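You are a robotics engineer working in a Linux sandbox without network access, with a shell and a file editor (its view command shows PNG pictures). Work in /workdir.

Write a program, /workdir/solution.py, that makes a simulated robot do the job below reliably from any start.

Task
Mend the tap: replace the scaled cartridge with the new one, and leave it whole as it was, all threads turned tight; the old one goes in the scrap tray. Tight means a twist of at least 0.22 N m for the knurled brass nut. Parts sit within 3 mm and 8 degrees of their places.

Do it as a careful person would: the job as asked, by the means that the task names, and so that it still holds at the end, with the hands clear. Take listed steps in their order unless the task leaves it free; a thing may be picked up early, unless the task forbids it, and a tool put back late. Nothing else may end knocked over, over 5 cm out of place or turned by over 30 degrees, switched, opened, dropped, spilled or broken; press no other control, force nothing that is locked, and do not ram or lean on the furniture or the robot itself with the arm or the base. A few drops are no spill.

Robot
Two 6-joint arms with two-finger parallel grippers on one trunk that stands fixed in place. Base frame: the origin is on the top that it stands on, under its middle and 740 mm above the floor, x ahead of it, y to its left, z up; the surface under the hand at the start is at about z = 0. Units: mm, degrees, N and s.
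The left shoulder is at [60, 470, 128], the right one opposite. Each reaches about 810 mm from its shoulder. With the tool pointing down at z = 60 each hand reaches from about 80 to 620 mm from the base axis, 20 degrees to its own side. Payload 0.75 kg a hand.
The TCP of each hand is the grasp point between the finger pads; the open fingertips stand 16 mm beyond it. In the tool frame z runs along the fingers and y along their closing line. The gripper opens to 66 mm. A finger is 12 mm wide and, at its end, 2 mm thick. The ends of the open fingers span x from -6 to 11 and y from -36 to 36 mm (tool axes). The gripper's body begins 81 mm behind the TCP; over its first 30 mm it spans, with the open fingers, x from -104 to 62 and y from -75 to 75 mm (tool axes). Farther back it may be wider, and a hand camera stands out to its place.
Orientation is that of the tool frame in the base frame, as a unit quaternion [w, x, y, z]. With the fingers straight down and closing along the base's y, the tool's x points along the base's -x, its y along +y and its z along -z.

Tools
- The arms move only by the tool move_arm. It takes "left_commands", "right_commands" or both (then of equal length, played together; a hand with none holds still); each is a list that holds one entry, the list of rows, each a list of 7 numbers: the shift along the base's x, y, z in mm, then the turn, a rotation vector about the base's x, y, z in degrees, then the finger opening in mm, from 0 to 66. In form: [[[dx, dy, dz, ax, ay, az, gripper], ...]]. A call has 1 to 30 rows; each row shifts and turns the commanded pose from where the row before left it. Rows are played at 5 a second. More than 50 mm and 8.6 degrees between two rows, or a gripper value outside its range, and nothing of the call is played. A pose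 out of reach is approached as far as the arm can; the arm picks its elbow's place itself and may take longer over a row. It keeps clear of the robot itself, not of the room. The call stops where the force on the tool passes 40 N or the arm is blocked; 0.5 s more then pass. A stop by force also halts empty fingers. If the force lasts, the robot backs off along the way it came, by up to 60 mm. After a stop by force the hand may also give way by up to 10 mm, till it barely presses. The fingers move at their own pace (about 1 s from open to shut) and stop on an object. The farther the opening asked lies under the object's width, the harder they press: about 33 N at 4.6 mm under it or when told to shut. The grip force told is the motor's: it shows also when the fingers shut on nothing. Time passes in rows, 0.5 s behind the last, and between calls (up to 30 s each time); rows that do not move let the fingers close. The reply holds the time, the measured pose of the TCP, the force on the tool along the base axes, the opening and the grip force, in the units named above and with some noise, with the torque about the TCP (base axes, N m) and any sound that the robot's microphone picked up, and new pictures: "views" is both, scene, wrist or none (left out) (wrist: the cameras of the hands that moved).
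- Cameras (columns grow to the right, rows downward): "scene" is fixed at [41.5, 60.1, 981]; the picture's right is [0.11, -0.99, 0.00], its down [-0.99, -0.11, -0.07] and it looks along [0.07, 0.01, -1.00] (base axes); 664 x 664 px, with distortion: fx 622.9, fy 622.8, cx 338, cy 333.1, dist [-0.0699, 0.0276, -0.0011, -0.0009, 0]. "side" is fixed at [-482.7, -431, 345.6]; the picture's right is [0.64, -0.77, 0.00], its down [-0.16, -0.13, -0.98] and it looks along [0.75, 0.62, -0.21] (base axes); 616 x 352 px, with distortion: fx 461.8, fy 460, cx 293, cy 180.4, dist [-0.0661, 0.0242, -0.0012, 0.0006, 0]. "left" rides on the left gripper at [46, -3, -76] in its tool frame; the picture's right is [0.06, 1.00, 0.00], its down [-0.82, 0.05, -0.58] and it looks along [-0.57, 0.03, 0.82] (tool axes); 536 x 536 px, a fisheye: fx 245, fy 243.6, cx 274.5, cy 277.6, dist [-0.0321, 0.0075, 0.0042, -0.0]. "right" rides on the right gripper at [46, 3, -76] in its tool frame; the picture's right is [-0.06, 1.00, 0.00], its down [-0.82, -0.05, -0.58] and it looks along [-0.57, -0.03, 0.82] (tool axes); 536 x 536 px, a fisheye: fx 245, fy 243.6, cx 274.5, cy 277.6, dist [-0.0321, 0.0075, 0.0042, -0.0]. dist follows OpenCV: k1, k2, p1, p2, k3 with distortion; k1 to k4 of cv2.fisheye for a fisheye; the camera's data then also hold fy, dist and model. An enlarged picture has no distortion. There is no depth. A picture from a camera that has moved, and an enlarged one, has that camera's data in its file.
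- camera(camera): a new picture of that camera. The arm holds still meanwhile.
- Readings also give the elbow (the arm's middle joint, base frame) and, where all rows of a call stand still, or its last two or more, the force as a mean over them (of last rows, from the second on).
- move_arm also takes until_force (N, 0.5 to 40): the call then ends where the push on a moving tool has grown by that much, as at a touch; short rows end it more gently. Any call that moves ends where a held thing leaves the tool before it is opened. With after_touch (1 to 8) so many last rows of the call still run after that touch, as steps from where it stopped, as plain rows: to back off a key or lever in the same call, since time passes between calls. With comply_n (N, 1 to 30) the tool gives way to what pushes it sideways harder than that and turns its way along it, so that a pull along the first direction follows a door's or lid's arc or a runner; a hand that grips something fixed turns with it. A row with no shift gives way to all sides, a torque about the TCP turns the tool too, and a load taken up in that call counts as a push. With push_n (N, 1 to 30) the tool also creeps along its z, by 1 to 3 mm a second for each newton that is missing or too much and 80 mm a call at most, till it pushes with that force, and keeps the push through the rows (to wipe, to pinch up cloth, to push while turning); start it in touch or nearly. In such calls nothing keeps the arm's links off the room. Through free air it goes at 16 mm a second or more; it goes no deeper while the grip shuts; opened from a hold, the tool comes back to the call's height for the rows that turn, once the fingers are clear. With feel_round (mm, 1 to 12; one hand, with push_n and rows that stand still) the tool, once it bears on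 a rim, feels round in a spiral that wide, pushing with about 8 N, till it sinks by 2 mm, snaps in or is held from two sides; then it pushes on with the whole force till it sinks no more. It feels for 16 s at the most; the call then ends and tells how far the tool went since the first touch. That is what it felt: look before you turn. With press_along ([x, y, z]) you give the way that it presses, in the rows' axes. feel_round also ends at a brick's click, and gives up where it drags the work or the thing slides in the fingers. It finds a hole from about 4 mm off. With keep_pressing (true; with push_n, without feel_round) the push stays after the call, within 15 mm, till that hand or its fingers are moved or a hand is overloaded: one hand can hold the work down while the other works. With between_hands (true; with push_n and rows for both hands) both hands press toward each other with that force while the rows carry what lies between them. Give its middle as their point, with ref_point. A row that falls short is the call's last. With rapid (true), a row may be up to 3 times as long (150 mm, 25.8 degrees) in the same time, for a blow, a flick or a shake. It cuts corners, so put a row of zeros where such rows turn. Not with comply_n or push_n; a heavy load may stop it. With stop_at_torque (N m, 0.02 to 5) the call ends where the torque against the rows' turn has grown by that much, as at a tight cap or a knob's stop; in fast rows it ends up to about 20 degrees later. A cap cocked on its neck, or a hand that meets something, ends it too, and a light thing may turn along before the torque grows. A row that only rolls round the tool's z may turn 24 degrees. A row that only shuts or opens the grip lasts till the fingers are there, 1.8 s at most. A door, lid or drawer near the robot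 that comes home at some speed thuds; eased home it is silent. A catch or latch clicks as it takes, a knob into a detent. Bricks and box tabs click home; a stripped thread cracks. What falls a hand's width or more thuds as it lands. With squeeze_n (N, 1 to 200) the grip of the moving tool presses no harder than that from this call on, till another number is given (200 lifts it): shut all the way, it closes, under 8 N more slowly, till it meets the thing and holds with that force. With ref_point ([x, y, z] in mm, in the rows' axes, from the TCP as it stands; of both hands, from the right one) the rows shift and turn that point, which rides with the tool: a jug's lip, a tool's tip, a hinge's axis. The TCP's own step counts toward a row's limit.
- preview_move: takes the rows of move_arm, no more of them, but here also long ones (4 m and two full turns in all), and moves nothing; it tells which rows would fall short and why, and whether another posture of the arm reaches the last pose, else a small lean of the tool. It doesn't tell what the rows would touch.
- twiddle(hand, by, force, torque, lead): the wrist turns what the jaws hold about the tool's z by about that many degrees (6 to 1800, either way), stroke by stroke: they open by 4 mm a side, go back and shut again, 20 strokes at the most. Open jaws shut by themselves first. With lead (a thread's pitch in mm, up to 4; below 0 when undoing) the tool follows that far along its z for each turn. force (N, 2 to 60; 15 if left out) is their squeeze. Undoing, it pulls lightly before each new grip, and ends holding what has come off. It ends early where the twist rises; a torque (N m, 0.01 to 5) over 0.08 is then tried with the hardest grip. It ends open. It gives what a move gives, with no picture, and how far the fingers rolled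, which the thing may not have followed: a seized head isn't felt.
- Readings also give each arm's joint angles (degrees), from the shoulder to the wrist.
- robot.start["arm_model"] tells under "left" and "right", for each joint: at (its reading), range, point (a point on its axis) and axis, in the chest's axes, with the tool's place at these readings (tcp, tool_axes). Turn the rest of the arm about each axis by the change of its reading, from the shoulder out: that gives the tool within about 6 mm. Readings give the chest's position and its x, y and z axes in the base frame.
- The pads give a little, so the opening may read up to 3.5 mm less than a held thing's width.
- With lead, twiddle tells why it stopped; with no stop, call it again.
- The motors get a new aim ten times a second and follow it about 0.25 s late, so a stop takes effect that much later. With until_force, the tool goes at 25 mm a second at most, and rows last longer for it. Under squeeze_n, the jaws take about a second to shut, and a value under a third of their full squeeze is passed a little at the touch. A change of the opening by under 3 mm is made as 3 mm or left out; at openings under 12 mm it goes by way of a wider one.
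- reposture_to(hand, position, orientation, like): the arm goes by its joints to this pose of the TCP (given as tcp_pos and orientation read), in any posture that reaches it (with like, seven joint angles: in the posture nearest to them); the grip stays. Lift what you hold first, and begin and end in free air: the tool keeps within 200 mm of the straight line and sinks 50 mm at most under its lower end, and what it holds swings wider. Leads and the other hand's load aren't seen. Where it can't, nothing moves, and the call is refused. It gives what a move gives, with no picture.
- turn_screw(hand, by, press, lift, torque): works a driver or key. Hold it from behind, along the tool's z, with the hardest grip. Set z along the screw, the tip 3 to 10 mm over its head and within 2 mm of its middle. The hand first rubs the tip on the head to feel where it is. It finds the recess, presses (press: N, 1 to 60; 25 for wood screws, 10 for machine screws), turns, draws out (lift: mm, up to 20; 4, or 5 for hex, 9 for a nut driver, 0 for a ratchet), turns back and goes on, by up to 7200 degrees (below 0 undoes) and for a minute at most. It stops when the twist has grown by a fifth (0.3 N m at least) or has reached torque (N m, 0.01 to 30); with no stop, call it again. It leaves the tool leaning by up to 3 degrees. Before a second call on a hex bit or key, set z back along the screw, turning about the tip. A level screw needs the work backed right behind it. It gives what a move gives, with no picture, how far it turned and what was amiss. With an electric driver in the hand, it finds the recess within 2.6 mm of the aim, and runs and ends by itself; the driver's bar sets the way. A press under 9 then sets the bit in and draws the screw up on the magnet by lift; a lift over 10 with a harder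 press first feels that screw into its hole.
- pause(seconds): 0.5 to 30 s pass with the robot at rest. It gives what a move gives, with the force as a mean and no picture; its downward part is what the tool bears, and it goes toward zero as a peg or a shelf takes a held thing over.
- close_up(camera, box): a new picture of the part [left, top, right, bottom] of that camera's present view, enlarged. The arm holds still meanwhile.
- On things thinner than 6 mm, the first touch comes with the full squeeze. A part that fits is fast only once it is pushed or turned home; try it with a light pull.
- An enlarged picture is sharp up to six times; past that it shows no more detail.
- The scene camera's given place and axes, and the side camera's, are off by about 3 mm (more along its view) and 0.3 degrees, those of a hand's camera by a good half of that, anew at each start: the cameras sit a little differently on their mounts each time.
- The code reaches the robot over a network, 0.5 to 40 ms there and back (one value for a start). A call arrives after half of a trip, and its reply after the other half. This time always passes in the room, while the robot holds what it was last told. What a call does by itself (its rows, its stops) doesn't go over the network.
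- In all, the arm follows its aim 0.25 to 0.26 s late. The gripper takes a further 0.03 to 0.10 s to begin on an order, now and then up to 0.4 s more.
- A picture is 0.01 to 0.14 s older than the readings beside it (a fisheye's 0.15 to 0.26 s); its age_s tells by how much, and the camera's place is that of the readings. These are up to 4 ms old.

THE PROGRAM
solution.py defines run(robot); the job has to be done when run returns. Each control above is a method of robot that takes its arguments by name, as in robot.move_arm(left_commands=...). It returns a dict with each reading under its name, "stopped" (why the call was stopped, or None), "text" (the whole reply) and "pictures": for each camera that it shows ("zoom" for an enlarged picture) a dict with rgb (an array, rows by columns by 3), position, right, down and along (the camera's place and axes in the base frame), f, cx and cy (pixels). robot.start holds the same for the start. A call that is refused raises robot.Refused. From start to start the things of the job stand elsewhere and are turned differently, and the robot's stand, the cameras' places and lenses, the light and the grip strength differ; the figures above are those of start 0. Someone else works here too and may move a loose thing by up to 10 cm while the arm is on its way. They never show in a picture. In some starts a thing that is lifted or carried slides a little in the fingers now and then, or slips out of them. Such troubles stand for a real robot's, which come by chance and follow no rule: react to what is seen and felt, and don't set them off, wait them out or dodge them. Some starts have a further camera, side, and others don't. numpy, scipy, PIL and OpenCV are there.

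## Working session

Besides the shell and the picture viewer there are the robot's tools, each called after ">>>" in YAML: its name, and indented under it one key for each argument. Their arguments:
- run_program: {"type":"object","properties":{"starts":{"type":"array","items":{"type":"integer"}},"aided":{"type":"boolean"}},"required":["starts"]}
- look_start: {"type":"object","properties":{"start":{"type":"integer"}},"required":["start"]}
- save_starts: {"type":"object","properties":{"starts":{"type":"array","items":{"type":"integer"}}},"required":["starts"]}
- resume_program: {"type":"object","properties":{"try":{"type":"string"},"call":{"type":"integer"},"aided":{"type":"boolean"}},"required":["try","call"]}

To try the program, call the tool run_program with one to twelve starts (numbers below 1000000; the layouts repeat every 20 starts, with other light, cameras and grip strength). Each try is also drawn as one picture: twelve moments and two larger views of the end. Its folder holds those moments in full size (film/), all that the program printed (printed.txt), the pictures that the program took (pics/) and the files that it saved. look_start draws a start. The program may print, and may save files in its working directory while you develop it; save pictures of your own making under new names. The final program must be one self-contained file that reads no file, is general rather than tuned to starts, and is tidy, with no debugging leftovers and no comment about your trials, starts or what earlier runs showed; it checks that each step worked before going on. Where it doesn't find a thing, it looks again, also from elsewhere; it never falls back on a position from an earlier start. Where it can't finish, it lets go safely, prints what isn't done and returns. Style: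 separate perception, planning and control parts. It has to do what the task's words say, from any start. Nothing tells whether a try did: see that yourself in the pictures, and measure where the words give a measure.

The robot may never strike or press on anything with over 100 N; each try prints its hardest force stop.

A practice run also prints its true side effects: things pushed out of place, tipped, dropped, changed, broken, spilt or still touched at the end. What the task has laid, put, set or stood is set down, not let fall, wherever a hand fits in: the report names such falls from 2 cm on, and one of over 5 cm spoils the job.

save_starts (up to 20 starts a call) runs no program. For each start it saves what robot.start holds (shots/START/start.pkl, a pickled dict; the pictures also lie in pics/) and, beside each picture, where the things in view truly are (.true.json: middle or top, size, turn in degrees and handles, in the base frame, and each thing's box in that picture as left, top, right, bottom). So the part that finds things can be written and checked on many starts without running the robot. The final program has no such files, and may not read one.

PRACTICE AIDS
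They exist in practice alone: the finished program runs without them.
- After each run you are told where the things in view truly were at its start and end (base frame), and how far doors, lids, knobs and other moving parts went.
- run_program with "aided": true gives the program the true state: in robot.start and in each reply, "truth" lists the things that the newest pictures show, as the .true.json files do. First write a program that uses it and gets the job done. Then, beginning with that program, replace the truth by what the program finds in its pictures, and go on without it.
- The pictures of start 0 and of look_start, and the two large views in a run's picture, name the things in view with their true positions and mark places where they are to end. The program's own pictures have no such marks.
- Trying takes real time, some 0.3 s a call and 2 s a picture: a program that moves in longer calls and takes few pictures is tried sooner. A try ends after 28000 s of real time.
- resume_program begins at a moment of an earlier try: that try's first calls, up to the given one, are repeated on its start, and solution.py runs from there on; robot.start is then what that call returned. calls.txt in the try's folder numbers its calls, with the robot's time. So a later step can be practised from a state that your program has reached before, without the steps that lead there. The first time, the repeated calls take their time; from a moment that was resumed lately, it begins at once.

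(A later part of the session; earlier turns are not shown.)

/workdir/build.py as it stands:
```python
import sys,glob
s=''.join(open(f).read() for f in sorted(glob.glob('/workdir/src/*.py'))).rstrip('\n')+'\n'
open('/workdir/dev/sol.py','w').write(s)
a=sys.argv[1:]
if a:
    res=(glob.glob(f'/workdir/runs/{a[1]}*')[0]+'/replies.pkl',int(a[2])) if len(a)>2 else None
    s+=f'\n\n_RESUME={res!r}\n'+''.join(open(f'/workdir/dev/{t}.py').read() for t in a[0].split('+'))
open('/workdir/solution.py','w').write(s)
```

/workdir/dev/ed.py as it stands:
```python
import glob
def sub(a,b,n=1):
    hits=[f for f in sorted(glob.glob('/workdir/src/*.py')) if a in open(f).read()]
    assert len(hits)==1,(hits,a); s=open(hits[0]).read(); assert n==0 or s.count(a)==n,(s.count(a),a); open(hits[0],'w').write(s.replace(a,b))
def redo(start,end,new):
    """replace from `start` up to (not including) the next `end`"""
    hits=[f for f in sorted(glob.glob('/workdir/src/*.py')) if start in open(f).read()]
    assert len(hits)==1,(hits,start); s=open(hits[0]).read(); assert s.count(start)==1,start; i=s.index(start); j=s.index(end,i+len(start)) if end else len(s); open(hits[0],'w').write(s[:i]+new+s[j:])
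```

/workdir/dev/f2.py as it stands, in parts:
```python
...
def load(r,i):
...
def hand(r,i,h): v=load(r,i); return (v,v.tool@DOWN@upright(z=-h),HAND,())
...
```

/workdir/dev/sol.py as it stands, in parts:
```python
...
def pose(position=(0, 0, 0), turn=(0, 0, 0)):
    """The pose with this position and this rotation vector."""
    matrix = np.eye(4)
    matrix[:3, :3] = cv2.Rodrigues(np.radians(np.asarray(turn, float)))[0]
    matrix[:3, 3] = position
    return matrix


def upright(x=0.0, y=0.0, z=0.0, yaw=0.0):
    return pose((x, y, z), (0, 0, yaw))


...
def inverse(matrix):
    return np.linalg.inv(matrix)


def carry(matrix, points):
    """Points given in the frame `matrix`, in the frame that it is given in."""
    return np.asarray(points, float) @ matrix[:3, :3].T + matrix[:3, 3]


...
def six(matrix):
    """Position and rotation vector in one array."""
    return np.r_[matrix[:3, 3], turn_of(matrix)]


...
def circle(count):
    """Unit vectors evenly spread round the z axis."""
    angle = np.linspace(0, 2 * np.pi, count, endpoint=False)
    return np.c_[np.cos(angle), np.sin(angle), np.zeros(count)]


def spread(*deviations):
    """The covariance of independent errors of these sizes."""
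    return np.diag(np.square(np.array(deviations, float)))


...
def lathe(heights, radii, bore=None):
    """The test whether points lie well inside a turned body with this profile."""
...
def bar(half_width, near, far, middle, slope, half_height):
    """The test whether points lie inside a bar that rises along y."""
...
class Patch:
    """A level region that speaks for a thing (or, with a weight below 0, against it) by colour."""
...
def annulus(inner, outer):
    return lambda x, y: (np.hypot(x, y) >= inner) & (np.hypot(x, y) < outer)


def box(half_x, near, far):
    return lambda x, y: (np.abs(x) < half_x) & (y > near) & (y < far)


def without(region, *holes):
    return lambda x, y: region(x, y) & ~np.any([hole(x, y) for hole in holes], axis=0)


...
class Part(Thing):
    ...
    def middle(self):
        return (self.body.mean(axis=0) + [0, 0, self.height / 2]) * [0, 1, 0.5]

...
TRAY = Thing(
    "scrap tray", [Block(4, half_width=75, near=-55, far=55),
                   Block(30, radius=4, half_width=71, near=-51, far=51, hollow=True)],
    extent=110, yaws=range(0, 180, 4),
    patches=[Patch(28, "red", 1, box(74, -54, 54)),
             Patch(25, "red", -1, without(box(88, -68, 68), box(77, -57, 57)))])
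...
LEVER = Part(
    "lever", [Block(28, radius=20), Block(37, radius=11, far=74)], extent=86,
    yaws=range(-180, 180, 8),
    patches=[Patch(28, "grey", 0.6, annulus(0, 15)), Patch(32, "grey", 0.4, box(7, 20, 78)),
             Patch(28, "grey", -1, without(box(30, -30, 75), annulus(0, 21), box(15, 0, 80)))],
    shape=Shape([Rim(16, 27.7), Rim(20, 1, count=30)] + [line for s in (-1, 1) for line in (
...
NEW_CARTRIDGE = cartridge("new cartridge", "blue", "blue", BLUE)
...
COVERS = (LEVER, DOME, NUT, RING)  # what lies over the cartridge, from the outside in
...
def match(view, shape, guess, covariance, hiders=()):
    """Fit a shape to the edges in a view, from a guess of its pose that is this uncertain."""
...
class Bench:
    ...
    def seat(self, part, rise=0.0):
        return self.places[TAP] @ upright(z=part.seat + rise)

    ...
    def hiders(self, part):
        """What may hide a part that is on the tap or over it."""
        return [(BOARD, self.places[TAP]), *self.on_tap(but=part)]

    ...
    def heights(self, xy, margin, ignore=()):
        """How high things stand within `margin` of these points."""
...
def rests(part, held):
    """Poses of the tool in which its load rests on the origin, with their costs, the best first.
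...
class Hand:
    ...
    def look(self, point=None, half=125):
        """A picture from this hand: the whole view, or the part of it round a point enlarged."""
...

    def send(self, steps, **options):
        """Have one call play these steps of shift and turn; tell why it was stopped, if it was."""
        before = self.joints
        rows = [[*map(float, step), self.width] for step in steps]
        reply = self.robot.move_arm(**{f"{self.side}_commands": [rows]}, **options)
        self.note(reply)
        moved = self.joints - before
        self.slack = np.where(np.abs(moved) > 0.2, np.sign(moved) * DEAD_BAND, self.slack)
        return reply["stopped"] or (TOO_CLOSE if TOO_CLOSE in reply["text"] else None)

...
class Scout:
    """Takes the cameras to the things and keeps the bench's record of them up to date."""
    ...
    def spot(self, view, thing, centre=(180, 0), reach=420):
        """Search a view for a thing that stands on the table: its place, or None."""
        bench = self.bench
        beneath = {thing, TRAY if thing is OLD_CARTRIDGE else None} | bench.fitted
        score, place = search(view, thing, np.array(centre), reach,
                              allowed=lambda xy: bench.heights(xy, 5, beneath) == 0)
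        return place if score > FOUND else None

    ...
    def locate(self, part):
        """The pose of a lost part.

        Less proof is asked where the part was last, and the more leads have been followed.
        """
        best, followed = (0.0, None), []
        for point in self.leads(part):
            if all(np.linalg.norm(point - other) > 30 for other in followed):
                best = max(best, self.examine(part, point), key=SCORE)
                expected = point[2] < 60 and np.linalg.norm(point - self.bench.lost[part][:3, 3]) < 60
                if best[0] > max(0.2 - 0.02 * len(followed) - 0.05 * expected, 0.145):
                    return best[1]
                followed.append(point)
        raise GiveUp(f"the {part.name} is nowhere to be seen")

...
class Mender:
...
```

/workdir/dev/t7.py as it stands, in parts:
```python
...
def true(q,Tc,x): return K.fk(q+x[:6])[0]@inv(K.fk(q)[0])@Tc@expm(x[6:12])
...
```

```bash
cd /workdir/dev; python - <<'E'
from tools import *
for d in sorted(glob.glob('/workdir/runs/04[124]*')):
    st=int(d.split('start')[-1]); e=pickle.load(open(d+'/log.pkl','rb'))[0]
    t=[x for x in json.load(open(f'/workdir/shots/{st%20}/pics/000_scene.true.json'))['things'] if 'leaf' in x['name']]
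    if not t: print(st,'no truth',e['score'],e['pose'][:2,3]); continue
    t=t[0]; T=upright(*t['centre'][:2],0,t['yaw'])@upright(y=-t['size'][1]/2)
    print(st,st%20,T[:2,3].round(),t['yaw'],t['size'],f"{e['score']:.2f}",six(inverse(T)@e['pose'])[[0,1,5]].round())
E
```

```text
13 13 [410. 155.] -90.0 [420.0, 193.0, 265.0] 0.93 [5. 9. 0.]
25 5 [393. 324.] -99.0 [420.0, 193.0, 265.0] 0.85 [9. 2. 0.]
26 6 [370. 297.] -69.0 [420.0, 193.0, 265.0] 0.94 [ 2.  6. -0.]
27 7 [349. 133.] -108.0 [420.0, 193.0, 265.0] 0.91 [-11.   6.  -0.]
28 8 [398. 309.] -90.0 [420.0, 193.0, 265.0] 0.92 [3. 4. 0.]
29 9 [513. 203.] -96.0 [420.0, 193.0, 265.0] 0.94 [ 1.  2. -0.]
30 10 [368. 115.] -90.0 [420.0, 193.0, 265.0] 0.94 [-0. -0.  0.]
31 11 [350. 254.] -82.0 [420.0, 193.0, 265.0] 0.93 [-0. -0. -2.]
32 12 [372. 141.] -95.0 [420.0, 193.0, 265.0] 0.94 [-1. 13. -1.]
33 13 [410. 155.] -90.0 [420.0, 193.0, 265.0] 0.93 [-4.  9.  0.]
34 14 [432. 207.] -88.0 [420.0, 193.0, 265.0] 0.93 [-4. -3. -2.]
9 9 [513. 203.] -96.0 [420.0, 193.0, 265.0] 0.94 [10.  3. -0.]
40 0 [321.  33.] -100.0 [420.0, 193.0, 265.0] 0.93 [-4. -6.  1.]
41 1 [332. 100.] -96.0 [420.0, 193.0, 265.0] 0.95 [-6. -9. -0.]
43 3 [430. 343.] -108.0 [420.0, 193.0, 265.0] 0.90 [11.  1. -0.]
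44 4 [343. 246.] -83.0 [420.0, 193.0, 265.0] 0.94 [ 1. -2.  2.]
46 6 [370. 297.] -69.0 [420.0, 193.0, 265.0] 0.92 [-1. -2. -0.]
47 7 [349. 133.] -108.0 [420.0, 193.0, 265.0] 0.89 [-0.  1.  3.]
52 12 [372. 141.] -95.0 [420.0, 193.0, 265.0] 0.94 [ 0. -5. -1.]
55 15 [367.  77.] -89.0 [420.0, 193.0, 265.0] 0.94 [ 5.  1. -1.]
60 0 [321.  33.] -100.0 [420.0, 193.0, 265.0] 0.92 [4. 4. 1.]
61 1 [332. 100.] -96.0 [420.0, 193.0, 265.0] 0.94 [ 2.  1. -0.]
62 2 [483.  42.] -102.0 [420.0, 193.0, 265.0] 0.93 [ 5. -2.  0.]
63 3 [430. 343.] -108.0 [420.0, 193.0, 265.0] 0.80 [ 0.  7. -3.]
64 4 [343. 246.] -83.0 [420.0, 193.0, 265.0] 0.95 [ 1. -2. -1.]
65 5 [393. 324.] -99.0 [420.0, 193.0, 265.0] 0.75 [19. -5.  0.]
66 6 [370. 297.] -69.0 [420.0, 193.0, 265.0] 0.93 [-1. -2. -0.]
67 7 [349. 133.] -108.0 [420.0, 193.0, 265.0] 0.90 [ 8.  3. -0.]
```

```bash
cd /workdir; python build.py dbg+drop+ex24
```

```text
(no output)
```

>>> run_program:
  starts: [60,62,63,64,66,65]
  aided: true

```text
start 60: the program ran to its end; ended at 105 s after 40 calls; force stops 0; side effects: none; picture: runs/045_start60/film.png
truly, at the start (base frame, mm): cartridge middle [201.0, -24.0, 43.0], turned 81.0 degrees; chrome dome cover middle [121.0, 50.0, 87.0], turned -180.0 degrees; chrome tap lever middle [121.0, 82.0, 135.0], turned -180.0 degrees; scrap tray top [183.0, -117.0, 4.0], turned -2.0 degrees; tap leaflet middle [416.0, 16.0, 133.0], turned -100.0 degrees; scrap tray middle [183.0, -117.0, 15.0], turned -2.0 degrees
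truly, at the end (base frame, mm): cartridge middle [201.0, -24.0, 43.0], turned 81.0 degrees; knurled brass nut middle [121.0, 50.0, 88.0], turned -180.0 degrees; chrome dome cover middle [121.0, 50.0, 87.0], turned -180.0 degrees; chrome tap lever middle [183.0, 63.0, 18.0], turned -171.0 degrees; scaled cartridge middle [121.0, 49.0, 91.0], turned -180.0 degrees; scrap tray top [183.0, -117.0, 4.0], turned -2.0 degrees; scrap tray middle [183.0, -117.0, 15.0], turned -2.0 degrees; tap leaflet middle [416.0, 16.0, 133.0], turned -100.0 degrees
  the left arm stopped: forced: the held thing left the tool
Traceback (most recent call last):
  File "solution.py", line 2344, in run
  File "solution.py", line 2235, in run
  File "solution.py", line 2380, in _att
SystemError: enough

start 62: the program ran to its end; ended at 689 s after 219 calls; force stops 0; side effects: none; picture: runs/045_start62/film.png
truly, at the start (base frame, mm): cartridge middle [120.0, -122.0, 43.0], turned -86.0 degrees; chrome dome cover middle [271.0, 50.0, 87.0], turned -180.0 degrees; chrome tap lever middle [271.0, 82.0, 135.0], turned 180.0 degrees; scrap tray top [248.0, -272.0, 4.0], turned -91.0 degrees; scrap tray middle [248.0, -272.0, 15.0], turned -91.0 degrees; tap leaflet middle [577.0, 22.0, 133.0], turned -102.0 degrees
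truly, at the end (base frame, mm): cartridge middle [120.0, -122.0, 43.0], turned -86.0 degrees; knurled brass nut middle [271.0, 50.0, 88.0], turned -180.0 degrees; chrome dome cover middle [271.0, 50.0, 87.0], turned -180.0 degrees; chrome tap lever middle [150.0, 205.0, 18.0], turned -152.0 degrees; scaled cartridge middle [271.0, 49.0, 91.0], turned -180.0 degrees; scrap tray top [248.0, -272.0, 4.0], turned -91.0 degrees; scrap tray middle [248.0, -272.0, 15.0], turned -91.0 degrees; tap leaflet middle [577.0, 22.0, 133.0], turned -102.0 degrees
  the left arm stopped: forced: the held thing left the tool
  the left arm stopped: stopped in row 6 (left hand): the held thing left the tool; the commanded pose is now the measured one
  the lever is not between the fingers as it should be
Traceback (most recent call last):
  File "solution.py", line 2344, in run
  File "solution.py", line 2235, in run
  File "solution.py", line 2380, in _att
SystemError: enough

start 63: the program ran to its end; ended at 221 s after 76 calls; force stops 0; side effects: none; picture: runs/045_start63/film.png
truly, at the start (base frame, mm): cartridge middle [189.0, -22.0, 43.0], turned 65.0 degrees; chrome dome cover middle [221.0, 100.0, 87.0], turned -180.0 degrees; chrome tap lever middle [221.0, 132.0, 135.0], turned -180.0 degrees; scrap tray top [258.0, -172.0, 4.0], turned -111.0 degrees; tap leaflet middle [522.0, 313.0, 133.0], turned -108.0 degrees; scrap tray middle [258.0, -172.0, 15.0], turned -111.0 degrees
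truly, at the end (base frame, mm): cartridge middle [189.0, -22.0, 43.0], turned 65.0 degrees; knurled brass nut middle [221.0, 100.0, 88.0], turned -180.0 degrees; chrome dome cover middle [221.0, 100.0, 87.0], turned -180.0 degrees; chrome tap lever middle [71.0, 248.0, 18.0], turned -139.0 degrees; scaled cartridge middle [221.0, 99.0, 91.0], turned -180.0 degrees; scrap tray top [258.0, -172.0, 4.0], turned -111.0 degrees; tap leaflet middle [522.0, 313.0, 133.0], turned -108.0 degrees; scrap tray middle [258.0, -172.0, 15.0], turned -111.0 degrees
  the left arm stopped: forced: the held thing left the tool
Traceback (most recent call last):
  File "solution.py", line 2344, in run
  File "solution.py", line 2235, in run
  File "solution.py", line 2380, in _att
SystemError: enough

start 64: the program ran to its end; ended at 646 s after 205 calls; force stops 0; side effects: none; picture: runs/045_start64/film.png
truly, at the start (base frame, mm): cartridge middle [280.0, -47.0, 43.0], turned -145.0 degrees; chrome dome cover middle [221.0, 50.0, 87.0], turned -180.0 degrees; chrome tap lever middle [221.0, 82.0, 135.0], turned 180.0 degrees; scrap tray top [211.0, -273.0, 4.0], turned -92.0 degrees; tap leaflet middle [439.0, 258.0, 133.0], turned -83.0 degrees; scrap tray middle [211.0, -273.0, 15.0], turned -92.0 degrees
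truly, at the end (base frame, mm): cartridge middle [280.0, -47.0, 43.0], turned -145.0 degrees; knurled brass nut middle [221.0, 50.0, 88.0], turned -180.0 degrees; chrome dome cover middle [221.0, 50.0, 87.0], turned 180.0 degrees; chrome tap lever middle [121.0, 162.0, 18.0], turned 59.0 degrees; scaled cartridge middle [221.0, 49.0, 91.0], turned 180.0 degrees; scrap tray top [211.0, -273.0, 4.0], turned -92.0 degrees; tap leaflet middle [439.0, 258.0, 133.0], turned -83.0 degrees; scrap tray middle [211.0, -273.0, 15.0], turned -92.0 degrees
  the left arm stopped: forced: the held thing left the tool
  the left arm stopped: stopped in row 7 (left hand): the held thing left the tool; the commanded pose is now the measured one
Traceback (most recent call last):
  File "solution.py", line 2344, in run
  File "solution.py", line 2235, in run
  File "solution.py", line 2380, in _att
SystemError: enough

start 66: the program ran to its end; ended at 202 s after 78 calls; force stops 0; side effects: none; picture: runs/045_start66/film.png
truly, at the start (base frame, mm): cartridge middle [158.0, -1.0, 43.0], turned -128.0 degrees; chrome dome cover middle [121.0, 100.0, 87.0], turned -180.0 degrees; chrome tap lever middle [121.0, 132.0, 135.0], turned 180.0 degrees; scrap tray top [123.0, -162.0, 4.0], turned -89.0 degrees; tap leaflet middle [460.0, 332.0, 133.0], turned -69.0 degrees
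truly, at the end (base frame, mm): cartridge middle [158.0, -1.0, 43.0], turned -128.0 degrees; knurled brass nut middle [121.0, 100.0, 88.0], turned -180.0 degrees; chrome dome cover middle [121.0, 100.0, 87.0], turned 180.0 degrees; chrome tap lever middle [276.0, -69.0, 18.0], turned 174.0 degrees; scaled cartridge middle [121.0, 99.0, 91.0], turned -180.0 degrees; scrap tray top [123.0, -162.0, 4.0], turned -89.0 degrees; scrap tray middle [123.0, -162.0, 15.0], turned -89.0 degrees; tap leaflet middle [460.0, 332.0, 133.0], turned -69.0 degrees
  the left arm stopped: forced: the held thing left the tool
Traceback (most recent call last):
  File "solution.py", line 2344, in run
  File "solution.py", line 2235, in run
  File "solution.py", line 2380, in _att
SystemError: enough

start 65: the program ran to its end; ended at 99 s after 37 calls; force stops 0; side effects: none; picture: runs/045_start65/film.png
truly, at the start (base frame, mm): cartridge middle [119.0, -29.0, 43.0], turned -45.0 degrees; chrome dome cover middle [271.0, 100.0, 87.0], turned -180.0 degrees; chrome tap lever middle [271.0, 132.0, 135.0], turned -180.0 degrees; scrap tray top [377.0, -146.0, 4.0], turned -125.0 degrees; tap leaflet middle [487.0, 310.0, 133.0], turned -99.0 degrees; scrap tray middle [377.0, -146.0, 15.0], turned -125.0 degrees
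truly, at the end (base frame, mm): cartridge middle [110.0, -47.0, 43.0], turned -14.0 degrees; knurled brass nut middle [271.0, 100.0, 88.0], turned -180.0 degrees; chrome dome cover middle [271.0, 100.0, 87.0], turned -180.0 degrees; chrome tap lever middle [103.0, -1.0, 18.0], turned -89.0 degrees; scaled cartridge middle [271.0, 99.0, 91.0], turned -180.0 degrees; scrap tray top [377.0, -146.0, 4.0], turned -125.0 degrees; scrap tray middle [377.0, -146.0, 15.0], turned -125.0 degrees
  the left arm stopped: forced: the held thing left the tool
Traceback (most recent call last):
  File "solution.py", line 2344, in run
  File "solution.py", line 2235, in run
  File "solution.py", line 2380, in _att
SystemError: enough
```

```bash
cd /workdir/dev; for s in 62 64; do echo == $s; grep -E "!!|^  [a-z]|set_fingers|match lever|touch_down" ../runs/045_start$s/log.txt | sed -n '5,70p' | sed -E 's/^ +//; s/ +/ /g' | cut -c1-170; done
```

```text
== 62
the left arm stopped: forced: the held thing left the tool
c26 set_fingers[0.0] x1 [215.6 102.4 148.2] y-95 o0.0 M0.04 under [215.6 102.3 130.2]
c28 set_fingers[20.0] x1 [215.8 103.8 148.5] y-95 o20.1 M0.07 under [215.8 103.8 130.5]
#14 t62 !! likeness lever at [71.6 -5.6 20. ] s0.28 mid[77.4 3.2 13. ] t172 true [65.0, -16.0] z-10.0 y135.0 t174
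c38 t98 !! swing_in left [94.6 4.7 33.2] y-27 lean48
#15 t98 match lever s0.56 [86.5 9.4 28.4] y136.4 t172.6 d[ 0.7 -1.1 0.5 1.3 0.1 2.1] true [65.0, -16.0] z-10.0 y135.0 t174
c45 set_fingers[0.0] x1 [95.5 5.8 32.5] y-27 o39.4 M0.04
c51 t129 !! swing_in left [171.9 181. 35.5] y-100 lean52 left88
c54 t135.1 !! stopped in row 6 (left hand): the held thing left the tool; the commanded pose is now the measured one / None {'push_n': 3, 'press_along': [0, 0, -1]}
c54 touch_down x2 [170.9 182.4 33.4] y-100 o0.0 M-0.04 under [169.8 176.6 24. ]
the left arm stopped: stopped in row 6 (left hand): the held thing left the tool; the commanded pose is now the measured one
c55 set_fingers[0.0] x1 [174. 181.3 34.1] y-100 o0.0 M-0.01 under [173. 175.5 24.6]
c57 set_fingers[20.0] x1 [172.9 182.1 35. ] y-100 o20.1 M-0.06 under [171.9 176.3 25.6]
#16 t162 !! likeness lever at [146. 129.3 20. ] s0.40 mid[161.7 128. 14. ] t172 true [141.0, 129.0] z-10.0 y84.0 t174
c70 t203 !! swing_in left [168.3 128.4 20.8] y145 lean42
#17 t203 match lever s0.67 [170.2 125.5 32.1] y84.8 t175.9 d[ 0.4 1.8 -2.2 4. 0.7 -0.2] true [141.0, 129.0] z-10.0 y84.0 t174
c77 set_fingers[0.0] x1 [167.4 130. 20. ] y145 o38.8 M-0.04
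c84 t240 !! swing_in left [160.2 171.9 20.7] y60 lean46 left85
c87 touch_down x2 [159.6 172.7 24.7] y60 o38.8 M-0.05 under [155.1 164.9 20.7]
c91 set_fingers[58.4] x1 [158.5 174.6 24.4] y60 o58.5 M0.06 under [154. 166.8 20.2]
#18 t275 !! likeness lever at [127.2 193.6 20. ] s0.16 mid[124.2 196.9 17.9] t11 true [105.0, 209.0] z-11.0 y171.0 t88
#20 t310 match lever s0.36 [125.7 191.4 -3.9] y53.3 t0.0 d[-1.4 2.3 -3.9 0. -0. 9.3] true [105.0, 209.0] z-11.0 y171.0 t88
c104 t318 !! swing_in left [130.4 192. 22.8] y-168 lean11
#21 t318 match lever s0.31 [132.7 193.5 -1.3] y58.0 t10.3 d[-1.3 1.4 -3.2 -0.5 1.1 1.4] true [105.0, 209.0] z-11.0 y171.0 t88
c112 set_fingers[0.0] x1 [129. 193.6 20.1] y-167 o26.5 M-0.02
the lever is not between the fingers as it should be
c113 set_fingers[0.0] x1 [129. 193.7 20. ] y-167 o26.5 M0.01
c115 set_fingers[46.5] x1 [129.6 195.3 20.3] y-167 o46.6 M0.01
#22 t354 !! likeness lever at [128.2 196.9 20. ] s0.19 mid[120.2 196.9 22.7] t90 true [101.0, 193.0] z-11.0 y-153.0 t88
c126 t389 !! swing_in left [130.6 203.6 33.8] y100 lean42
#23 t389 match lever s0.49 [131.6 182.8 21. ] y102.4 t91.4 d[ 1.8 -0.4 1. -2.4 1.4 0.2] true [101.0, 193.0] z-11.0 y-153.0 t88
c133 set_fingers[0.0] x1 [129.3 204.3 31.2] y101 o42.5 M0.41
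c139 t423 !! swing_in left [160.4 164.5 23.7] y60 lean46 left4
c143 touch_down x3 [160.1 165.4 18.1] y60 o0.0 M-0.04 under [164.9 174.2 -4.3]
c147 set_fingers[20.0] x1 [160.1 167.5 19.9] y60 o20.1 M0.01 under [165.1 176.6 -2.3]
#24 t461 !! likeness lever at [ 91.7 273.4 20. ] s0.43 mid[105.4 264.4 14.3] t174 true [89.0, 278.0] z-10.0 y48.0 t174
c158 t495 !! swing_in left [114. 259.5 27.4] y49 lean38
#25 t495 match lever s0.65 [113.4 258.3 30.7] y49.3 t173.7 d[-1.4 0. -0.4 1. -1.5 -0.6] true [89.0, 278.0] z-10.0 y48.0 t174
c164 set_fingers[0.0] x1 [115. 260.6 26.8] y49 o36.4 M0.00
c170 t523 !! swing_in left [160.3 163.7 20.5] y60 lean52 left88
c173 touch_down x2 [160.2 163.8 25.1] y60 o36.4 M-0.04 under [158.8 161.3 22.4]
c177 set_fingers[56.4] x1 [159.6 165. 25.4] y60 o56.4 M0.06 under [158.2 162.6 22.7]
#26 t557 !! likeness lever at [160.1 176.2 20. ] s0.21 mid[157.1 181.2 15.2] t92 true [140.0, 194.0] z-11.0 y165.0 t88
c189 t590 !! swing_in left [161.3 175.2 27.1] y60 lean32
#27 t590 match lever s0.52 [154. 165. 11.] y60.6 t90.9 d[ 3.9 2.1 1.4 -1.5 -0.5 -1.1] true [140.0, 194.0] z-11.0 y165.0 t88
c195 set_fingers[0.0] x1 [158.8 176. 24.5] y60 o37.4 M0.05
c201 t620 !! swing_in left [161.4 166.2 19.6] y60 lean46 left14
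c205 touch_down x3 [161.1 167.2 18.2] y60 o36.4 M0.05 under [165.8 175.3 2. ]
c209 set_fingers[56.4] x1 [160.4 168. 18.8] y60 o56.4 M0.04 under [165.1 176.2 2.6]
#28 t657 !! likeness lever at [155.8 188.9 20. ] s0.42 mid[159.8 185.9 19.5] t1 true [150.0, 205.0] z0.0 y-152.0 t0
#30 t689 match lever s0.79 [163.8 177.1 -0.2] y27.6 t0.3 d[-0.8 -1.5 -0.2 -0.3 -0.2 -0.4] true [150.0, 205.0] z0.0 y-152.0 t0
== 64
the left arm stopped: forced: the held thing left the tool
c29 set_fingers[0.0] x1 [150.8 99.9 129.9] y-103 o0.0 M-0.04 under [150.9 99.6 111.9]
c31 set_fingers[20.0] x1 [150.1 101.9 130.6] y-103 o20.0 M-0.01 under [150.1 101.7 112.6]
#14 t67 !! likeness lever at [70.8 7.9 20. ] s0.24 mid[62.3 0.7 11.3] t170 true [55.0, -20.0] z-10.0 y155.0 t174
c41 t104 !! swing_in left [72.3 9.1 27.3] y166 lean46
#15 t104 match lever s0.62 [67.7 10.2 31.9] y149.8 t173.3 d[ 2.7 0. -4.7 2.8 -1.7 1.5] true [55.0, -20.0] z-10.0 y155.0 t174
c50 set_fingers[0.0] x1 [73.9 9.5 31.5] y166 o37.8 M0.07
c57 t152 !! swing_in left [155.7 231. 30.8] y60 lean46 left84
c61 touch_down x3 [154.5 229. 30.2] y60 o36.4 M-0.04 under [154.2 228.6 23.3]
c65 set_fingers[56.4] x1 [153.6 230.6 28.4] y60 o56.4 M0.02 under [153.2 230.2 21.5]
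#16 t187 !! likeness lever at [138.5 217. 20. ] s0.26 mid[134.3 216.2 20.2] t90 true [113.0, 227.0] z-11.0 y-45.0 t88
c76 t222 !! swing_in left [143.7 214.2 32.8] y-123 lean30
#17 t222 match lever s0.46 [149.1 225.3 16.3] y58.3 t89.3 d[-3.4 0.7 1.1 1.1 0.4 -0. ] true [113.0, 227.0] z-11.0 y-45.0 t88
c83 set_fingers[0.0] x1 [142.5 214.3 26.7] y-123 o39.4 M-0.01
c89 t258 !! swing_in left [110.6 191.7 20.1] y-100 lean46 left15
c91 t262.2 !! stopped in row 7 (left hand): the held thing left the tool; the commanded pose is now the measured one / None {'push_n': 3, 'press_along': [0, 0, -1]}
c91 touch_down x1 [110.3 194.1 29.6] y-101 o0.0 M-0.02 under [108.6 185.2 13.2]
the left arm stopped: stopped in row 7 (left hand): the held thing left the tool; the commanded pose is now the measured one
c92 set_fingers[0.0] x1 [110.3 194. 29.7] y-100 o0.0 M-0.03 under [108.7 185.2 13.3]
c94 set_fingers[20.0] x1 [111. 194.5 30.8] y-100 o20.0 M0.01 under [109.3 185.7 14.4]
#18 t290 !! likeness lever at [ 70.3 146. 20. ] s0.41 mid[ 87. 143.3 14.3] t173 true [65.0, 150.0] z-10.0 y73.0 t174
c107 t331 !! swing_in left [ 93.5 142.4 21.2] y133 lean43
#19 t331 match lever s0.57 [ 95. 139. 32.6] y73.5 t175.6 d[ 0.6 1.4 -2.3 4.2 -0.5 -0.8] true [65.0, 150.0] z-10.0 y73.0 t174
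c115 set_fingers[0.0] x1 [ 93.1 141.2 21.1] y133 o38.2 M0.04
c122 t372 !! swing_in left [100.2 171.9 20.7] y60 lean46 left85
c125 touch_down x2 [ 98.4 174. 22.3] y60 o37.8 M-0.03 under [ 93.9 166.2 18.3]
c129 set_fingers[57.2] x1 [ 97.1 176.2 21. ] y60 o57.2 M0.03 under [ 92.6 168.4 16.8]
#20 t409 !! likeness lever at [ 89.2 226.8 20. ] s0.41 mid[102.9 224.8 14.7] t173 true [80.0, 235.0] z-10.0 y63.0 t174
c141 t444 !! swing_in left [112.1 222.3 27.6] y64 lean45
#21 t444 match lever s0.63 [110.6 220.7 29.7] y64.1 t175.5 d[-1.2 0.9 1.3 1.6 1.7 -0.4] true [80.0, 235.0] z-10.0 y63.0 t174
c147 set_fingers[0.0] x1 [112.1 223.1 25.4] y64 o36.6 M0.02
c153 t478 !! swing_in left [ 94.1 194.9 20.8] y-100 lean46 left84
c156 touch_down x2 [ 96.1 193. 25.3] y-100 o36.4 M0.01 under [ 96.6 196. 21.9]
c160 set_fingers[56.4] x1 [ 97.6 196.1 23.8] y-99 o56.4 M-0.01 under [ 98.1 199.2 20.5]
#22 t514 !! likeness lever at [ 97.9 185.7 20. ] s0.17 mid[107.1 182.7 22.6] t103 true [130.0, 176.0] z-11.0 y7.0 t88
c172 t547 !! swing_in left [ 98. 182.5 31.6] y-101 lean43
#23 t547 match lever s0.39 [100. 197.7 32.1] y-99.0 t99.4 d[-4.4 -2.1 1.4 1. -3.7 2.7] true [130.0, 176.0] z-11.0 y7.0 t88
c180 set_fingers[0.0] x1 [ 98.8 183.2 31.7] y-101 o37.8 M-0.03
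c186 t579 !! swing_in left [ 93.7 191.2 19.8] y-100 lean52 left8
c190 touch_down x3 [ 92.9 190.9 17.5] y-101 o37.6 M-0.06 under [ 91.7 185.6 0.1]
c194 set_fingers[57.6] x1 [ 94.4 192.5 18.3] y-100 o57.6 M-0.00 under [ 93.3 187.3 0.8]
#24 t618 !! likeness lever at [103. 173.2 20. ] s0.37 mid[102.5 172.5 17.7] t1 true [121.0, 162.0] z0.0 y59.0 t0
#26 t646 match lever s0.67 [ 94.2 177.2 -0.5] y-122.9 t0.1 d[ 0.1 -0.9 -0.5 0.1 -0. 1.1] true [121.0, 162.0] z0.0 y59.0 t0
```

```bash
cd /workdir; cat build.py; awk 'length>100{print FILENAME":"FNR": "$0}' src/*.py; python build.py; python - <<'E'
import ast,re,collections
s=open('/workdir/solution.py').read(); t=ast.parse(s)
names=collections.Counter(re.findall(r'[A-Za-z_]\w*',s))
defs=set()
for n in ast.walk(t):
    if isinstance(n,(ast.FunctionDef,ast.ClassDef)): defs.add(n.name)
    elif isinstance(n,ast.Name) and isinstance(n.ctx,ast.Store): defs.add(n.id)
    elif isinstance(n,ast.Attribute) and isinstance(n.ctx,ast.Store): defs.add(n.attr)
    elif isinstance(n,ast.alias): defs.add(n.asname or n.name)
print([d for d in defs if names[d]<2])
for f in ast.walk(t):
    if isinstance(f,ast.FunctionDef):
        st={n.id for n in ast.walk(f) if isinstance(n,ast.Name) and isinstance(n.ctx,ast.Store)}|{a.arg for a in f.args.args}
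        ld={n.id for n in ast.walk(f) if isinstance(n,ast.Name) and isinstance(n.ctx,ast.Load)}
        u=st-ld-{'_','self'}
        if u: print(f.name,u)
E
```

```text
import sys,glob
s=''.join(open(f).read() for f in sorted(glob.glob('/workdir/src/*.py'))).rstrip('\n')+'\n'
open('/workdir/dev/sol.py','w').write(s)
a=sys.argv[1:]
if a:
    res=(glob.glob(f'/workdir/runs/{a[1]}*')[0]+'/replies.pkl',int(a[2])) if len(a)>2 else None
    s+=f'\n\n_RESUME={res!r}\n'+''.join(open(f'/workdir/dev/{t}.py').read() for t in a[0].split('+'))
open('/workdir/solution.py','w').write(s)
src/c2_things.py:25:     patches=[Patch(8, "wood beige", 0.75, without(box(44, -59, 59), annulus(0, 30), box(17, 0, 60))),
src/c2_things.py:78: CARTRIDGE_SOLIDS = [lathe([0, 42, 42.1, 60], [17.5, 17.5, 12, 10.6]), bar(4.2, -4.2, 4.2, 70, 0, 14.5)]
src/c2_things.py:91:                  Patch(60, colours, 0.2, annulus(7, 12)), Patch(30, colours, -0.7, annulus(24, 36))],
src/e3_leaning.py:62:                 cost = (lean / 14) ** 2 + 100 * slope + (short / 3) ** 2 + abs(z - part.middle[2]) / 2
src/f1_hand.py:121:         rows = [[*map(float, step), self.width] for step in map(step_between, commands, commands[1:])]
src/g1_scout.py:128:             seen = best_match(view, part.shape, guesses, spread(2, 2, 3, 3, 3, 5), bench.hiders(part))
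src/g1_scout.py:220:                 expected = point[2] < 60 and np.linalg.norm(point - self.bench.lost[part][:3, 3]) < 60
[]
```

```bash
cd /workdir/dev; cat > e.py <<'E'
from ed import *
sub('''    patches=[Patch(8, "wood beige", 0.75, without(box(44, -59, 59), annulus(0, 30), box(17, 0, 60))),
''','''    patches=[Patch(8, "wood beige", 0.75,
                   without(box(44, -59, 59), annulus(0, 30), box(17, 0, 60))),
''')
sub('''CARTRIDGE_SOLIDS = [lathe([0, 42, 42.1, 60], [17.5, 17.5, 12, 10.6]), bar(4.2, -4.2, 4.2, 70, 0, 14.5)]
''','''CARTRIDGE_SOLIDS = [lathe([0, 42, 42.1, 60], [17.5, 17.5, 12, 10.6]),
                    bar(4.2, -4.2, 4.2, 70, 0, 14.5)]
''')
sub('''                 Patch(60, colours, 0.2, annulus(7, 12)), Patch(30, colours, -0.7, annulus(24, 36))],
''','''                 Patch(60, colours, 0.2, annulus(7, 12)),
                 Patch(30, colours, -0.7, annulus(24, 36))],
''')
sub('''                cost = (lean / 14) ** 2 + 100 * slope + (short / 3) ** 2 + abs(z - part.middle[2]) / 2
                options.append((cost + rests(part, held)[0][0] - room, tool))
''','''                cost = (lean / 14) ** 2 + 100 * slope + (short / 3) ** 2
                cost += abs(z - part.middle[2]) / 2 + rests(part, held)[0][0]
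                options.append((cost - room, tool))
''')
sub('''        rows = [[*map(float, step), self.width] for step in map(step_between, commands, commands[1:])]
        reply = self.robot.preview_move(**{f"{self.side}_commands": [rows]})
''','''        reply = self.robot.preview_move(**self.orders(map(step_between, commands, commands[1:])))
''')
sub('''        rows = [[*map(float, step), self.width] for step in steps]
        reply = self.robot.move_arm(**{f"{self.side}_commands": [rows]}, **options)
''','''        reply = self.robot.move_arm(**self.orders(steps), **options)
''')
sub('''    def send(self, steps, **options):
''','''    def orders(self, steps):
        """These steps of shift and turn in the form that the robot takes."""
        return {f"{self.side}_commands": [[[*map(float, step), self.width] for step in steps]]}

    def send(self, steps, **options):
''')
sub('''"""Have one call play these steps of shift and turn; tell why it was stopped, if it was."""''','''"""Have one call play these steps; tell why it was stopped, if it was."""''')
sub('''        bench = self.bench
        view = hand.look(carry(bench.seat(part), [0, 0, part.height / 2]))
        seen = match(view, part.shape, bench.places.get(part, bench.seat(part)),
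                     spread(1.5, 1.5, 2, 0.3, 0.3, 2), bench.hiders(part))
''','''        bench, hiders = self.bench, self.bench.hiders(part)
        view = hand.look(carry(bench.seat(part), [0, 0, part.height / 2]))
        seen = match(view, part.shape, bench.places.get(part, bench.seat(part)),
                     spread(1.5, 1.5, 2, 0.3, 0.3, 2), hiders)
''')
sub("spread(2, 2, 3, 3, 3, 5), bench.hiders(part))","spread(2, 2, 3, 3, 3, 5), hiders)")
sub('''        best, followed = (0.0, None), []
''','''        best, followed, last = (0.0, None), [], self.bench.lost[part][:3, 3]
''')
sub("np.linalg.norm(point - self.bench.lost[part][:3, 3]) < 60","np.linalg.norm(point - last) < 60")
E
python e.py; cat > ex25.py <<'E'

# practice only: make the record of loose things wrong, as if someone had moved them
_attempt=Mender.attempt; _PLAN={'i':-1}
_refresh=Scout.refresh
def _shift(self,thing,rng):
    b=self.bench
    for _ in range(200):
        d=rng.uniform(40,100)*circle(36)[rng.integers(36)]; P=pose(d)@b.places[thing]@upright(yaw=rng.uniform(-30,30))
        r=95 if thing is TRAY else 75 if thing is LEVER else thing.radius+5
        if b.heights(P[None,:2,3],r*.7,{thing})[0]==0 and P[0,3]>20:
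            b.places[thing]=P; print(f"  record of {thing.name} shifted by {d}"); return
def _att(self,step):
    if _PLAN['i']<0:
        rng=_PLAN['rng']=np.random.default_rng(int(self.robot.start['pictures']['scene']['rgb'].astype(int).sum()))
        _PLAN['d']={5:TRAY,6:NEW_CARTRIDGE}; k=int(rng.integers(7,11)); _PLAN['d'][k]=COVERS[::-1][k-7]
    _PLAN['i']+=1; i=_PLAN['i']
    Scout.refresh=_refresh
    if i in _PLAN['d']:
        _shift(self,_PLAN['d'][i],_PLAN['rng'])
        if i==5: Scout.refresh=lambda s:None
    return _attempt(self,step)
Mender.attempt=_att
E
cd ..; awk 'length>100{print FILENAME":"FNR": "$0}' src/*.py; cp -r src src_v45; python build.py dbg+ex25
```

```text
(no output)
```

>>> run_program:
  starts: [70,71,72,73,74,75,76,77]
  aided: true

```text
start 70: the program ran to its end; ended at 839 s after 420 calls; force stops 0; side effects: none; picture: runs/046_start70/film.png
truly, at the start (base frame, mm): cartridge middle [302.0, 137.0, 43.0], turned 23.0 degrees; chrome dome cover middle [171.0, 100.0, 87.0], turned -180.0 degrees; chrome tap lever middle [171.0, 132.0, 135.0], turned 180.0 degrees; scrap tray top [116.0, -171.0, 4.0], turned 125.0 degrees; tap leaflet middle [464.0, 115.0, 133.0], turned -90.0 degrees
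truly, at the end (base frame, mm): cartridge middle [171.0, 98.0, 91.0], turned 179.0 degrees; red clamp ring middle [172.0, 99.0, 94.0], turned 146.0 degrees; knurled brass nut middle [171.0, 100.0, 88.0], turned 12.0 degrees; chrome dome cover middle [171.0, 100.0, 87.0], turned -171.0 degrees; chrome tap lever middle [171.0, 132.0, 135.0], turned 180.0 degrees; scaled cartridge middle [113.0, -178.0, 47.0], turned 170.0 degrees; scrap tray top [111.0, -179.0, 4.0], turned 129.0 degrees
  record of scrap tray shifted by [-64.7 -54.3   0. ]
  record of new cartridge shifted by [-62.1 -74.    0. ]
  the new cartridge does not stand where it was
  record of nut shifted by [-26.4  72.5   0. ]
  the nut does not stand where it was
The tap is mended.

start 71: the program ran to its end; ended at 886 s after 452 calls; force stops 0; side effects: none; picture: runs/046_start71/film.png
truly, at the start (base frame, mm): cartridge middle [5.0, -92.0, 43.0], turned 13.0 degrees; chrome dome cover middle [171.0, 50.0, 87.0], turned -180.0 degrees; chrome tap lever middle [171.0, 82.0, 135.0], turned -180.0 degrees; scrap tray top [276.0, -134.0, 4.0], turned -55.0 degrees; tap leaflet middle [446.0, 267.0, 133.0], turned -82.0 degrees; scrap tray middle [276.0, -134.0, 15.0], turned -55.0 degrees
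truly, at the end (base frame, mm): cartridge middle [171.0, 49.0, 91.0], turned -179.0 degrees; red clamp ring middle [172.0, 50.0, 94.0], turned -172.0 degrees; knurled brass nut middle [171.0, 50.0, 88.0], turned -19.0 degrees; chrome dome cover middle [171.0, 50.0, 87.0], turned 170.0 degrees; chrome tap lever middle [170.0, 82.0, 135.0], turned -178.0 degrees; scaled cartridge middle [271.0, -149.0, 47.0], turned 150.0 degrees; scrap tray top [273.0, -143.0, 4.0], turned -52.0 degrees; tap leaflet middle [446.0, 267.0, 133.0], turned -82.0 degrees
  record of scrap tray shifted by [-93.4   0.    0. ]
  record of new cartridge shifted by [72.1 60.5  0. ]
  the new cartridge does not stand where it was
  record of ring shifted by [-16.9  46.5   0. ]
  the ring does not stand where it was
The tap is mended.

start 72: the program ran to its end; ended at 715 s after 376 calls; force stops 0; side effects: none; picture: runs/046_start72/film.png
truly, at the start (base frame, mm): cartridge middle [285.0, 149.0, 43.0], turned -146.0 degrees; chrome dome cover middle [171.0, 100.0, 87.0], turned -180.0 degrees; chrome tap lever middle [171.0, 132.0, 135.0], turned 180.0 degrees; scrap tray top [112.0, -143.0, 4.0], turned -68.0 degrees; tap leaflet middle [468.0, 133.0, 133.0], turned -95.0 degrees
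truly, at the end (base frame, mm): cartridge middle [171.0, 99.0, 91.0], turned 180.0 degrees; chrome dome cover middle [171.0, 100.0, 87.0], turned -171.0 degrees; chrome tap lever middle [170.0, 132.0, 135.0], turned -178.0 degrees; scaled cartridge middle [110.0, -143.0, 47.0], turned 170.0 degrees; scrap tray top [112.0, -143.0, 4.0], turned -68.0 degrees
  record of scrap tray shifted by [53.9  9.5  0. ]
  record of new cartridge shifted by [ 37.4 -21.6   0. ]
  the new cartridge does not stand where it was
  record of lever shifted by [43.3 74.9  0. ]
  the lever does not stand where it was
The tap is mended.

start 73: the program ran to its end; ended at 902 s after 350 calls; force stops 0; side effects: none; picture: runs/046_start73/film.png
truly, at the start (base frame, mm): cartridge middle [174.0, 118.0, 43.0], turned 171.0 degrees; chrome dome cover middle [271.0, 100.0, 87.0], turned -180.0 degrees; chrome tap lever middle [271.0, 132.0, 135.0], turned 180.0 degrees; scrap tray top [288.0, -104.0, 4.0], turned 24.0 degrees; tap leaflet middle [507.0, 155.0, 133.0], turned -90.0 degrees
truly, at the end (base frame, mm): cartridge middle [271.0, 99.0, 91.0], turned -180.0 degrees; red clamp ring middle [394.0, 154.0, 4.0], turned -81.0 degrees; knurled brass nut middle [59.0, 148.0, 16.0], turned -101.0 degrees; chrome dome cover middle [318.0, 305.0, 29.0], turned -160.0 degrees; chrome tap lever middle [142.0, 256.0, 18.0], turned 172.0 degrees; scaled cartridge middle [286.0, -108.0, 47.0], turned 150.0 degrees; scrap tray top [289.0, -105.0, 4.0], turned 25.0 degrees
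  record of ring shifted by [-60.6  50.9   0. ]
  the ring does not stand where it was
  no hand can get at the ring
  no hand can get at the ring
  no hand can get at the ring
  no hand can get at the ring
  no hand can get at the ring
  no hand can get at the ring
  no hand can get at the ring
  no hand can get at the ring
  no hand can get at the ring
Stopped: it went wrong again and again. Not done: fit the ring; fit the nut; fit the dome cover; fit the lever; move the hands clear.

start 74: the program ran to its end; ended at 721 s after 401 calls; force stops 0; side effects: none; picture: runs/046_start74/film.png
truly, at the start (base frame, mm): cartridge middle [385.0, -82.0, 43.0], turned -154.0 degrees; chrome dome cover middle [271.0, 0.0, 87.0], turned -180.0 degrees; chrome tap lever middle [271.0, 32.0, 135.0], turned -180.0 degrees; scrap tray top [249.0, -162.0, 4.0], turned 5.0 degrees; scrap tray middle [249.0, -162.0, 15.0], turned 5.0 degrees; tap leaflet middle [528.0, 210.0, 133.0], turned -88.0 degrees
truly, at the end (base frame, mm): cartridge middle [271.0, -1.0, 91.0], turned -179.0 degrees; chrome dome cover middle [271.0, 0.0, 87.0], turned 170.0 degrees; chrome tap lever middle [270.0, 32.0, 135.0], turned -178.0 degrees; scaled cartridge middle [248.0, -167.0, 47.0], turned 150.0 degrees; scrap tray top [249.0, -162.0, 4.0], turned 5.0 degrees; tap leaflet middle [528.0, 210.0, 133.0], turned -88.0 degrees; scrap tray middle [249.0, -162.0, 15.0], turned 5.0 degrees
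  record of scrap tray shifted by [ 31.6 -86.7   0. ]
  record of new cartridge shifted by [-42.5   7.5   0. ]
  the new cartridge does not stand where it was
  record of ring shifted by [ 32.9 -39.2   0. ]
  the ring does not stand where it was
The tap is mended.

start 75: the program ran to its end; ended at 850 s after 448 calls; force stops 0; side effects: none; picture: runs/046_start75/film.png
truly, at the start (base frame, mm): cartridge middle [106.0, -45.0, 43.0], turned 159.0 degrees; chrome dome cover middle [221.0, 50.0, 87.0], turned -180.0 degrees; chrome tap lever middle [221.0, 82.0, 135.0], turned -180.0 degrees; scrap tray top [276.0, -107.0, 4.0], turned -93.0 degrees; scrap tray middle [276.0, -107.0, 15.0], turned -93.0 degrees; tap leaflet middle [463.0, 79.0, 133.0], turned -89.0 degrees
truly, at the end (base frame, mm): cartridge middle [221.0, 49.0, 91.0], turned -180.0 degrees; chrome dome cover middle [221.0, 50.0, 87.0], turned 179.0 degrees; chrome tap lever middle [222.0, 82.0, 135.0], turned 179.0 degrees; scaled cartridge middle [274.0, -109.0, 47.0], turned 150.0 degrees; scrap tray top [276.0, -107.0, 4.0], turned -93.0 degrees
  record of scrap tray shifted by [-59.7  10.5   0. ]
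  record of new cartridge shifted by [-52.7 -44.2   0. ]
  the new cartridge does not stand where it was
  record of nut shifted by [35.3 42.1  0. ]
  the nut does not stand where it was
The tap is mended.

start 76: the program ran to its end; ended at 899 s after 462 calls; force stops 0; side effects: none; picture: runs/046_start76/film.png
truly, at the start (base frame, mm): cartridge middle [332.0, -26.0, 43.0], turned -69.0 degrees; chrome dome cover middle [271.0, 50.0, 87.0], turned -180.0 degrees; chrome tap lever middle [271.0, 82.0, 135.0], turned 180.0 degrees; scrap tray top [190.0, -223.0, 4.0], turned -89.0 degrees; scrap tray middle [190.0, -223.0, 15.0], turned -89.0 degrees; tap leaflet middle [655.0, 32.0, 133.0], turned -86.0 degrees
truly, at the end (base frame, mm): cartridge middle [271.0, 49.0, 91.0], turned 180.0 degrees; knurled brass nut middle [271.0, 50.0, 88.0], turned -1.0 degrees; chrome dome cover middle [271.0, 50.0, 87.0], turned -173.0 degrees; chrome tap lever middle [271.0, 82.0, 135.0], turned -179.0 degrees; scaled cartridge middle [187.0, -224.0, 47.0], turned 150.0 degrees; scrap tray top [190.0, -223.0, 4.0], turned -89.0 degrees; scrap tray middle [190.0, -223.0, 15.0], turned -89.0 degrees
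  record of scrap tray shifted by [-12.5  71.    0. ]
  record of new cartridge shifted by [ -0.  -95.5   0. ]
  the new cartridge does not stand where it was
  record of ring shifted by [-48.6  17.7   0. ]
  the ring does not stand where it was
The tap is mended.

start 77: the program ran to its end; ended at 696 s after 398 calls; force stops 0; side effects: none; picture: runs/046_start77/film.png
truly, at the start (base frame, mm): cartridge middle [45.0, 216.0, 43.0], turned 125.0 degrees; chrome dome cover middle [121.0, 100.0, 87.0], turned -180.0 degrees; chrome tap lever middle [121.0, 132.0, 135.0], turned 180.0 degrees; scrap tray top [46.0, -159.0, 4.0], turned -62.0 degrees; tap leaflet middle [501.0, 192.0, 133.0], turned -85.0 degrees
truly, at the end (base frame, mm): cartridge middle [121.0, 99.0, 91.0], turned 179.0 degrees; chrome dome cover middle [121.0, 100.0, 87.0], turned -179.0 degrees; chrome tap lever middle [121.0, 132.0, 135.0], turned -179.0 degrees; scaled cartridge middle [46.0, -164.0, 47.0], turned 180.0 degrees; scrap tray top [46.0, -159.0, 4.0], turned -62.0 degrees; tap leaflet middle [501.0, 192.0, 133.0], turned -85.0 degrees
  record of scrap tray shifted by [13.8 38.   0. ]
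  record of new cartridge shifted by [ 27.6 -32.9   0. ]
  the new cartridge does not stand where it was
  record of nut shifted by [45.3 -8.   0. ]
  the nut does not stand where it was
The tap is mended.
```

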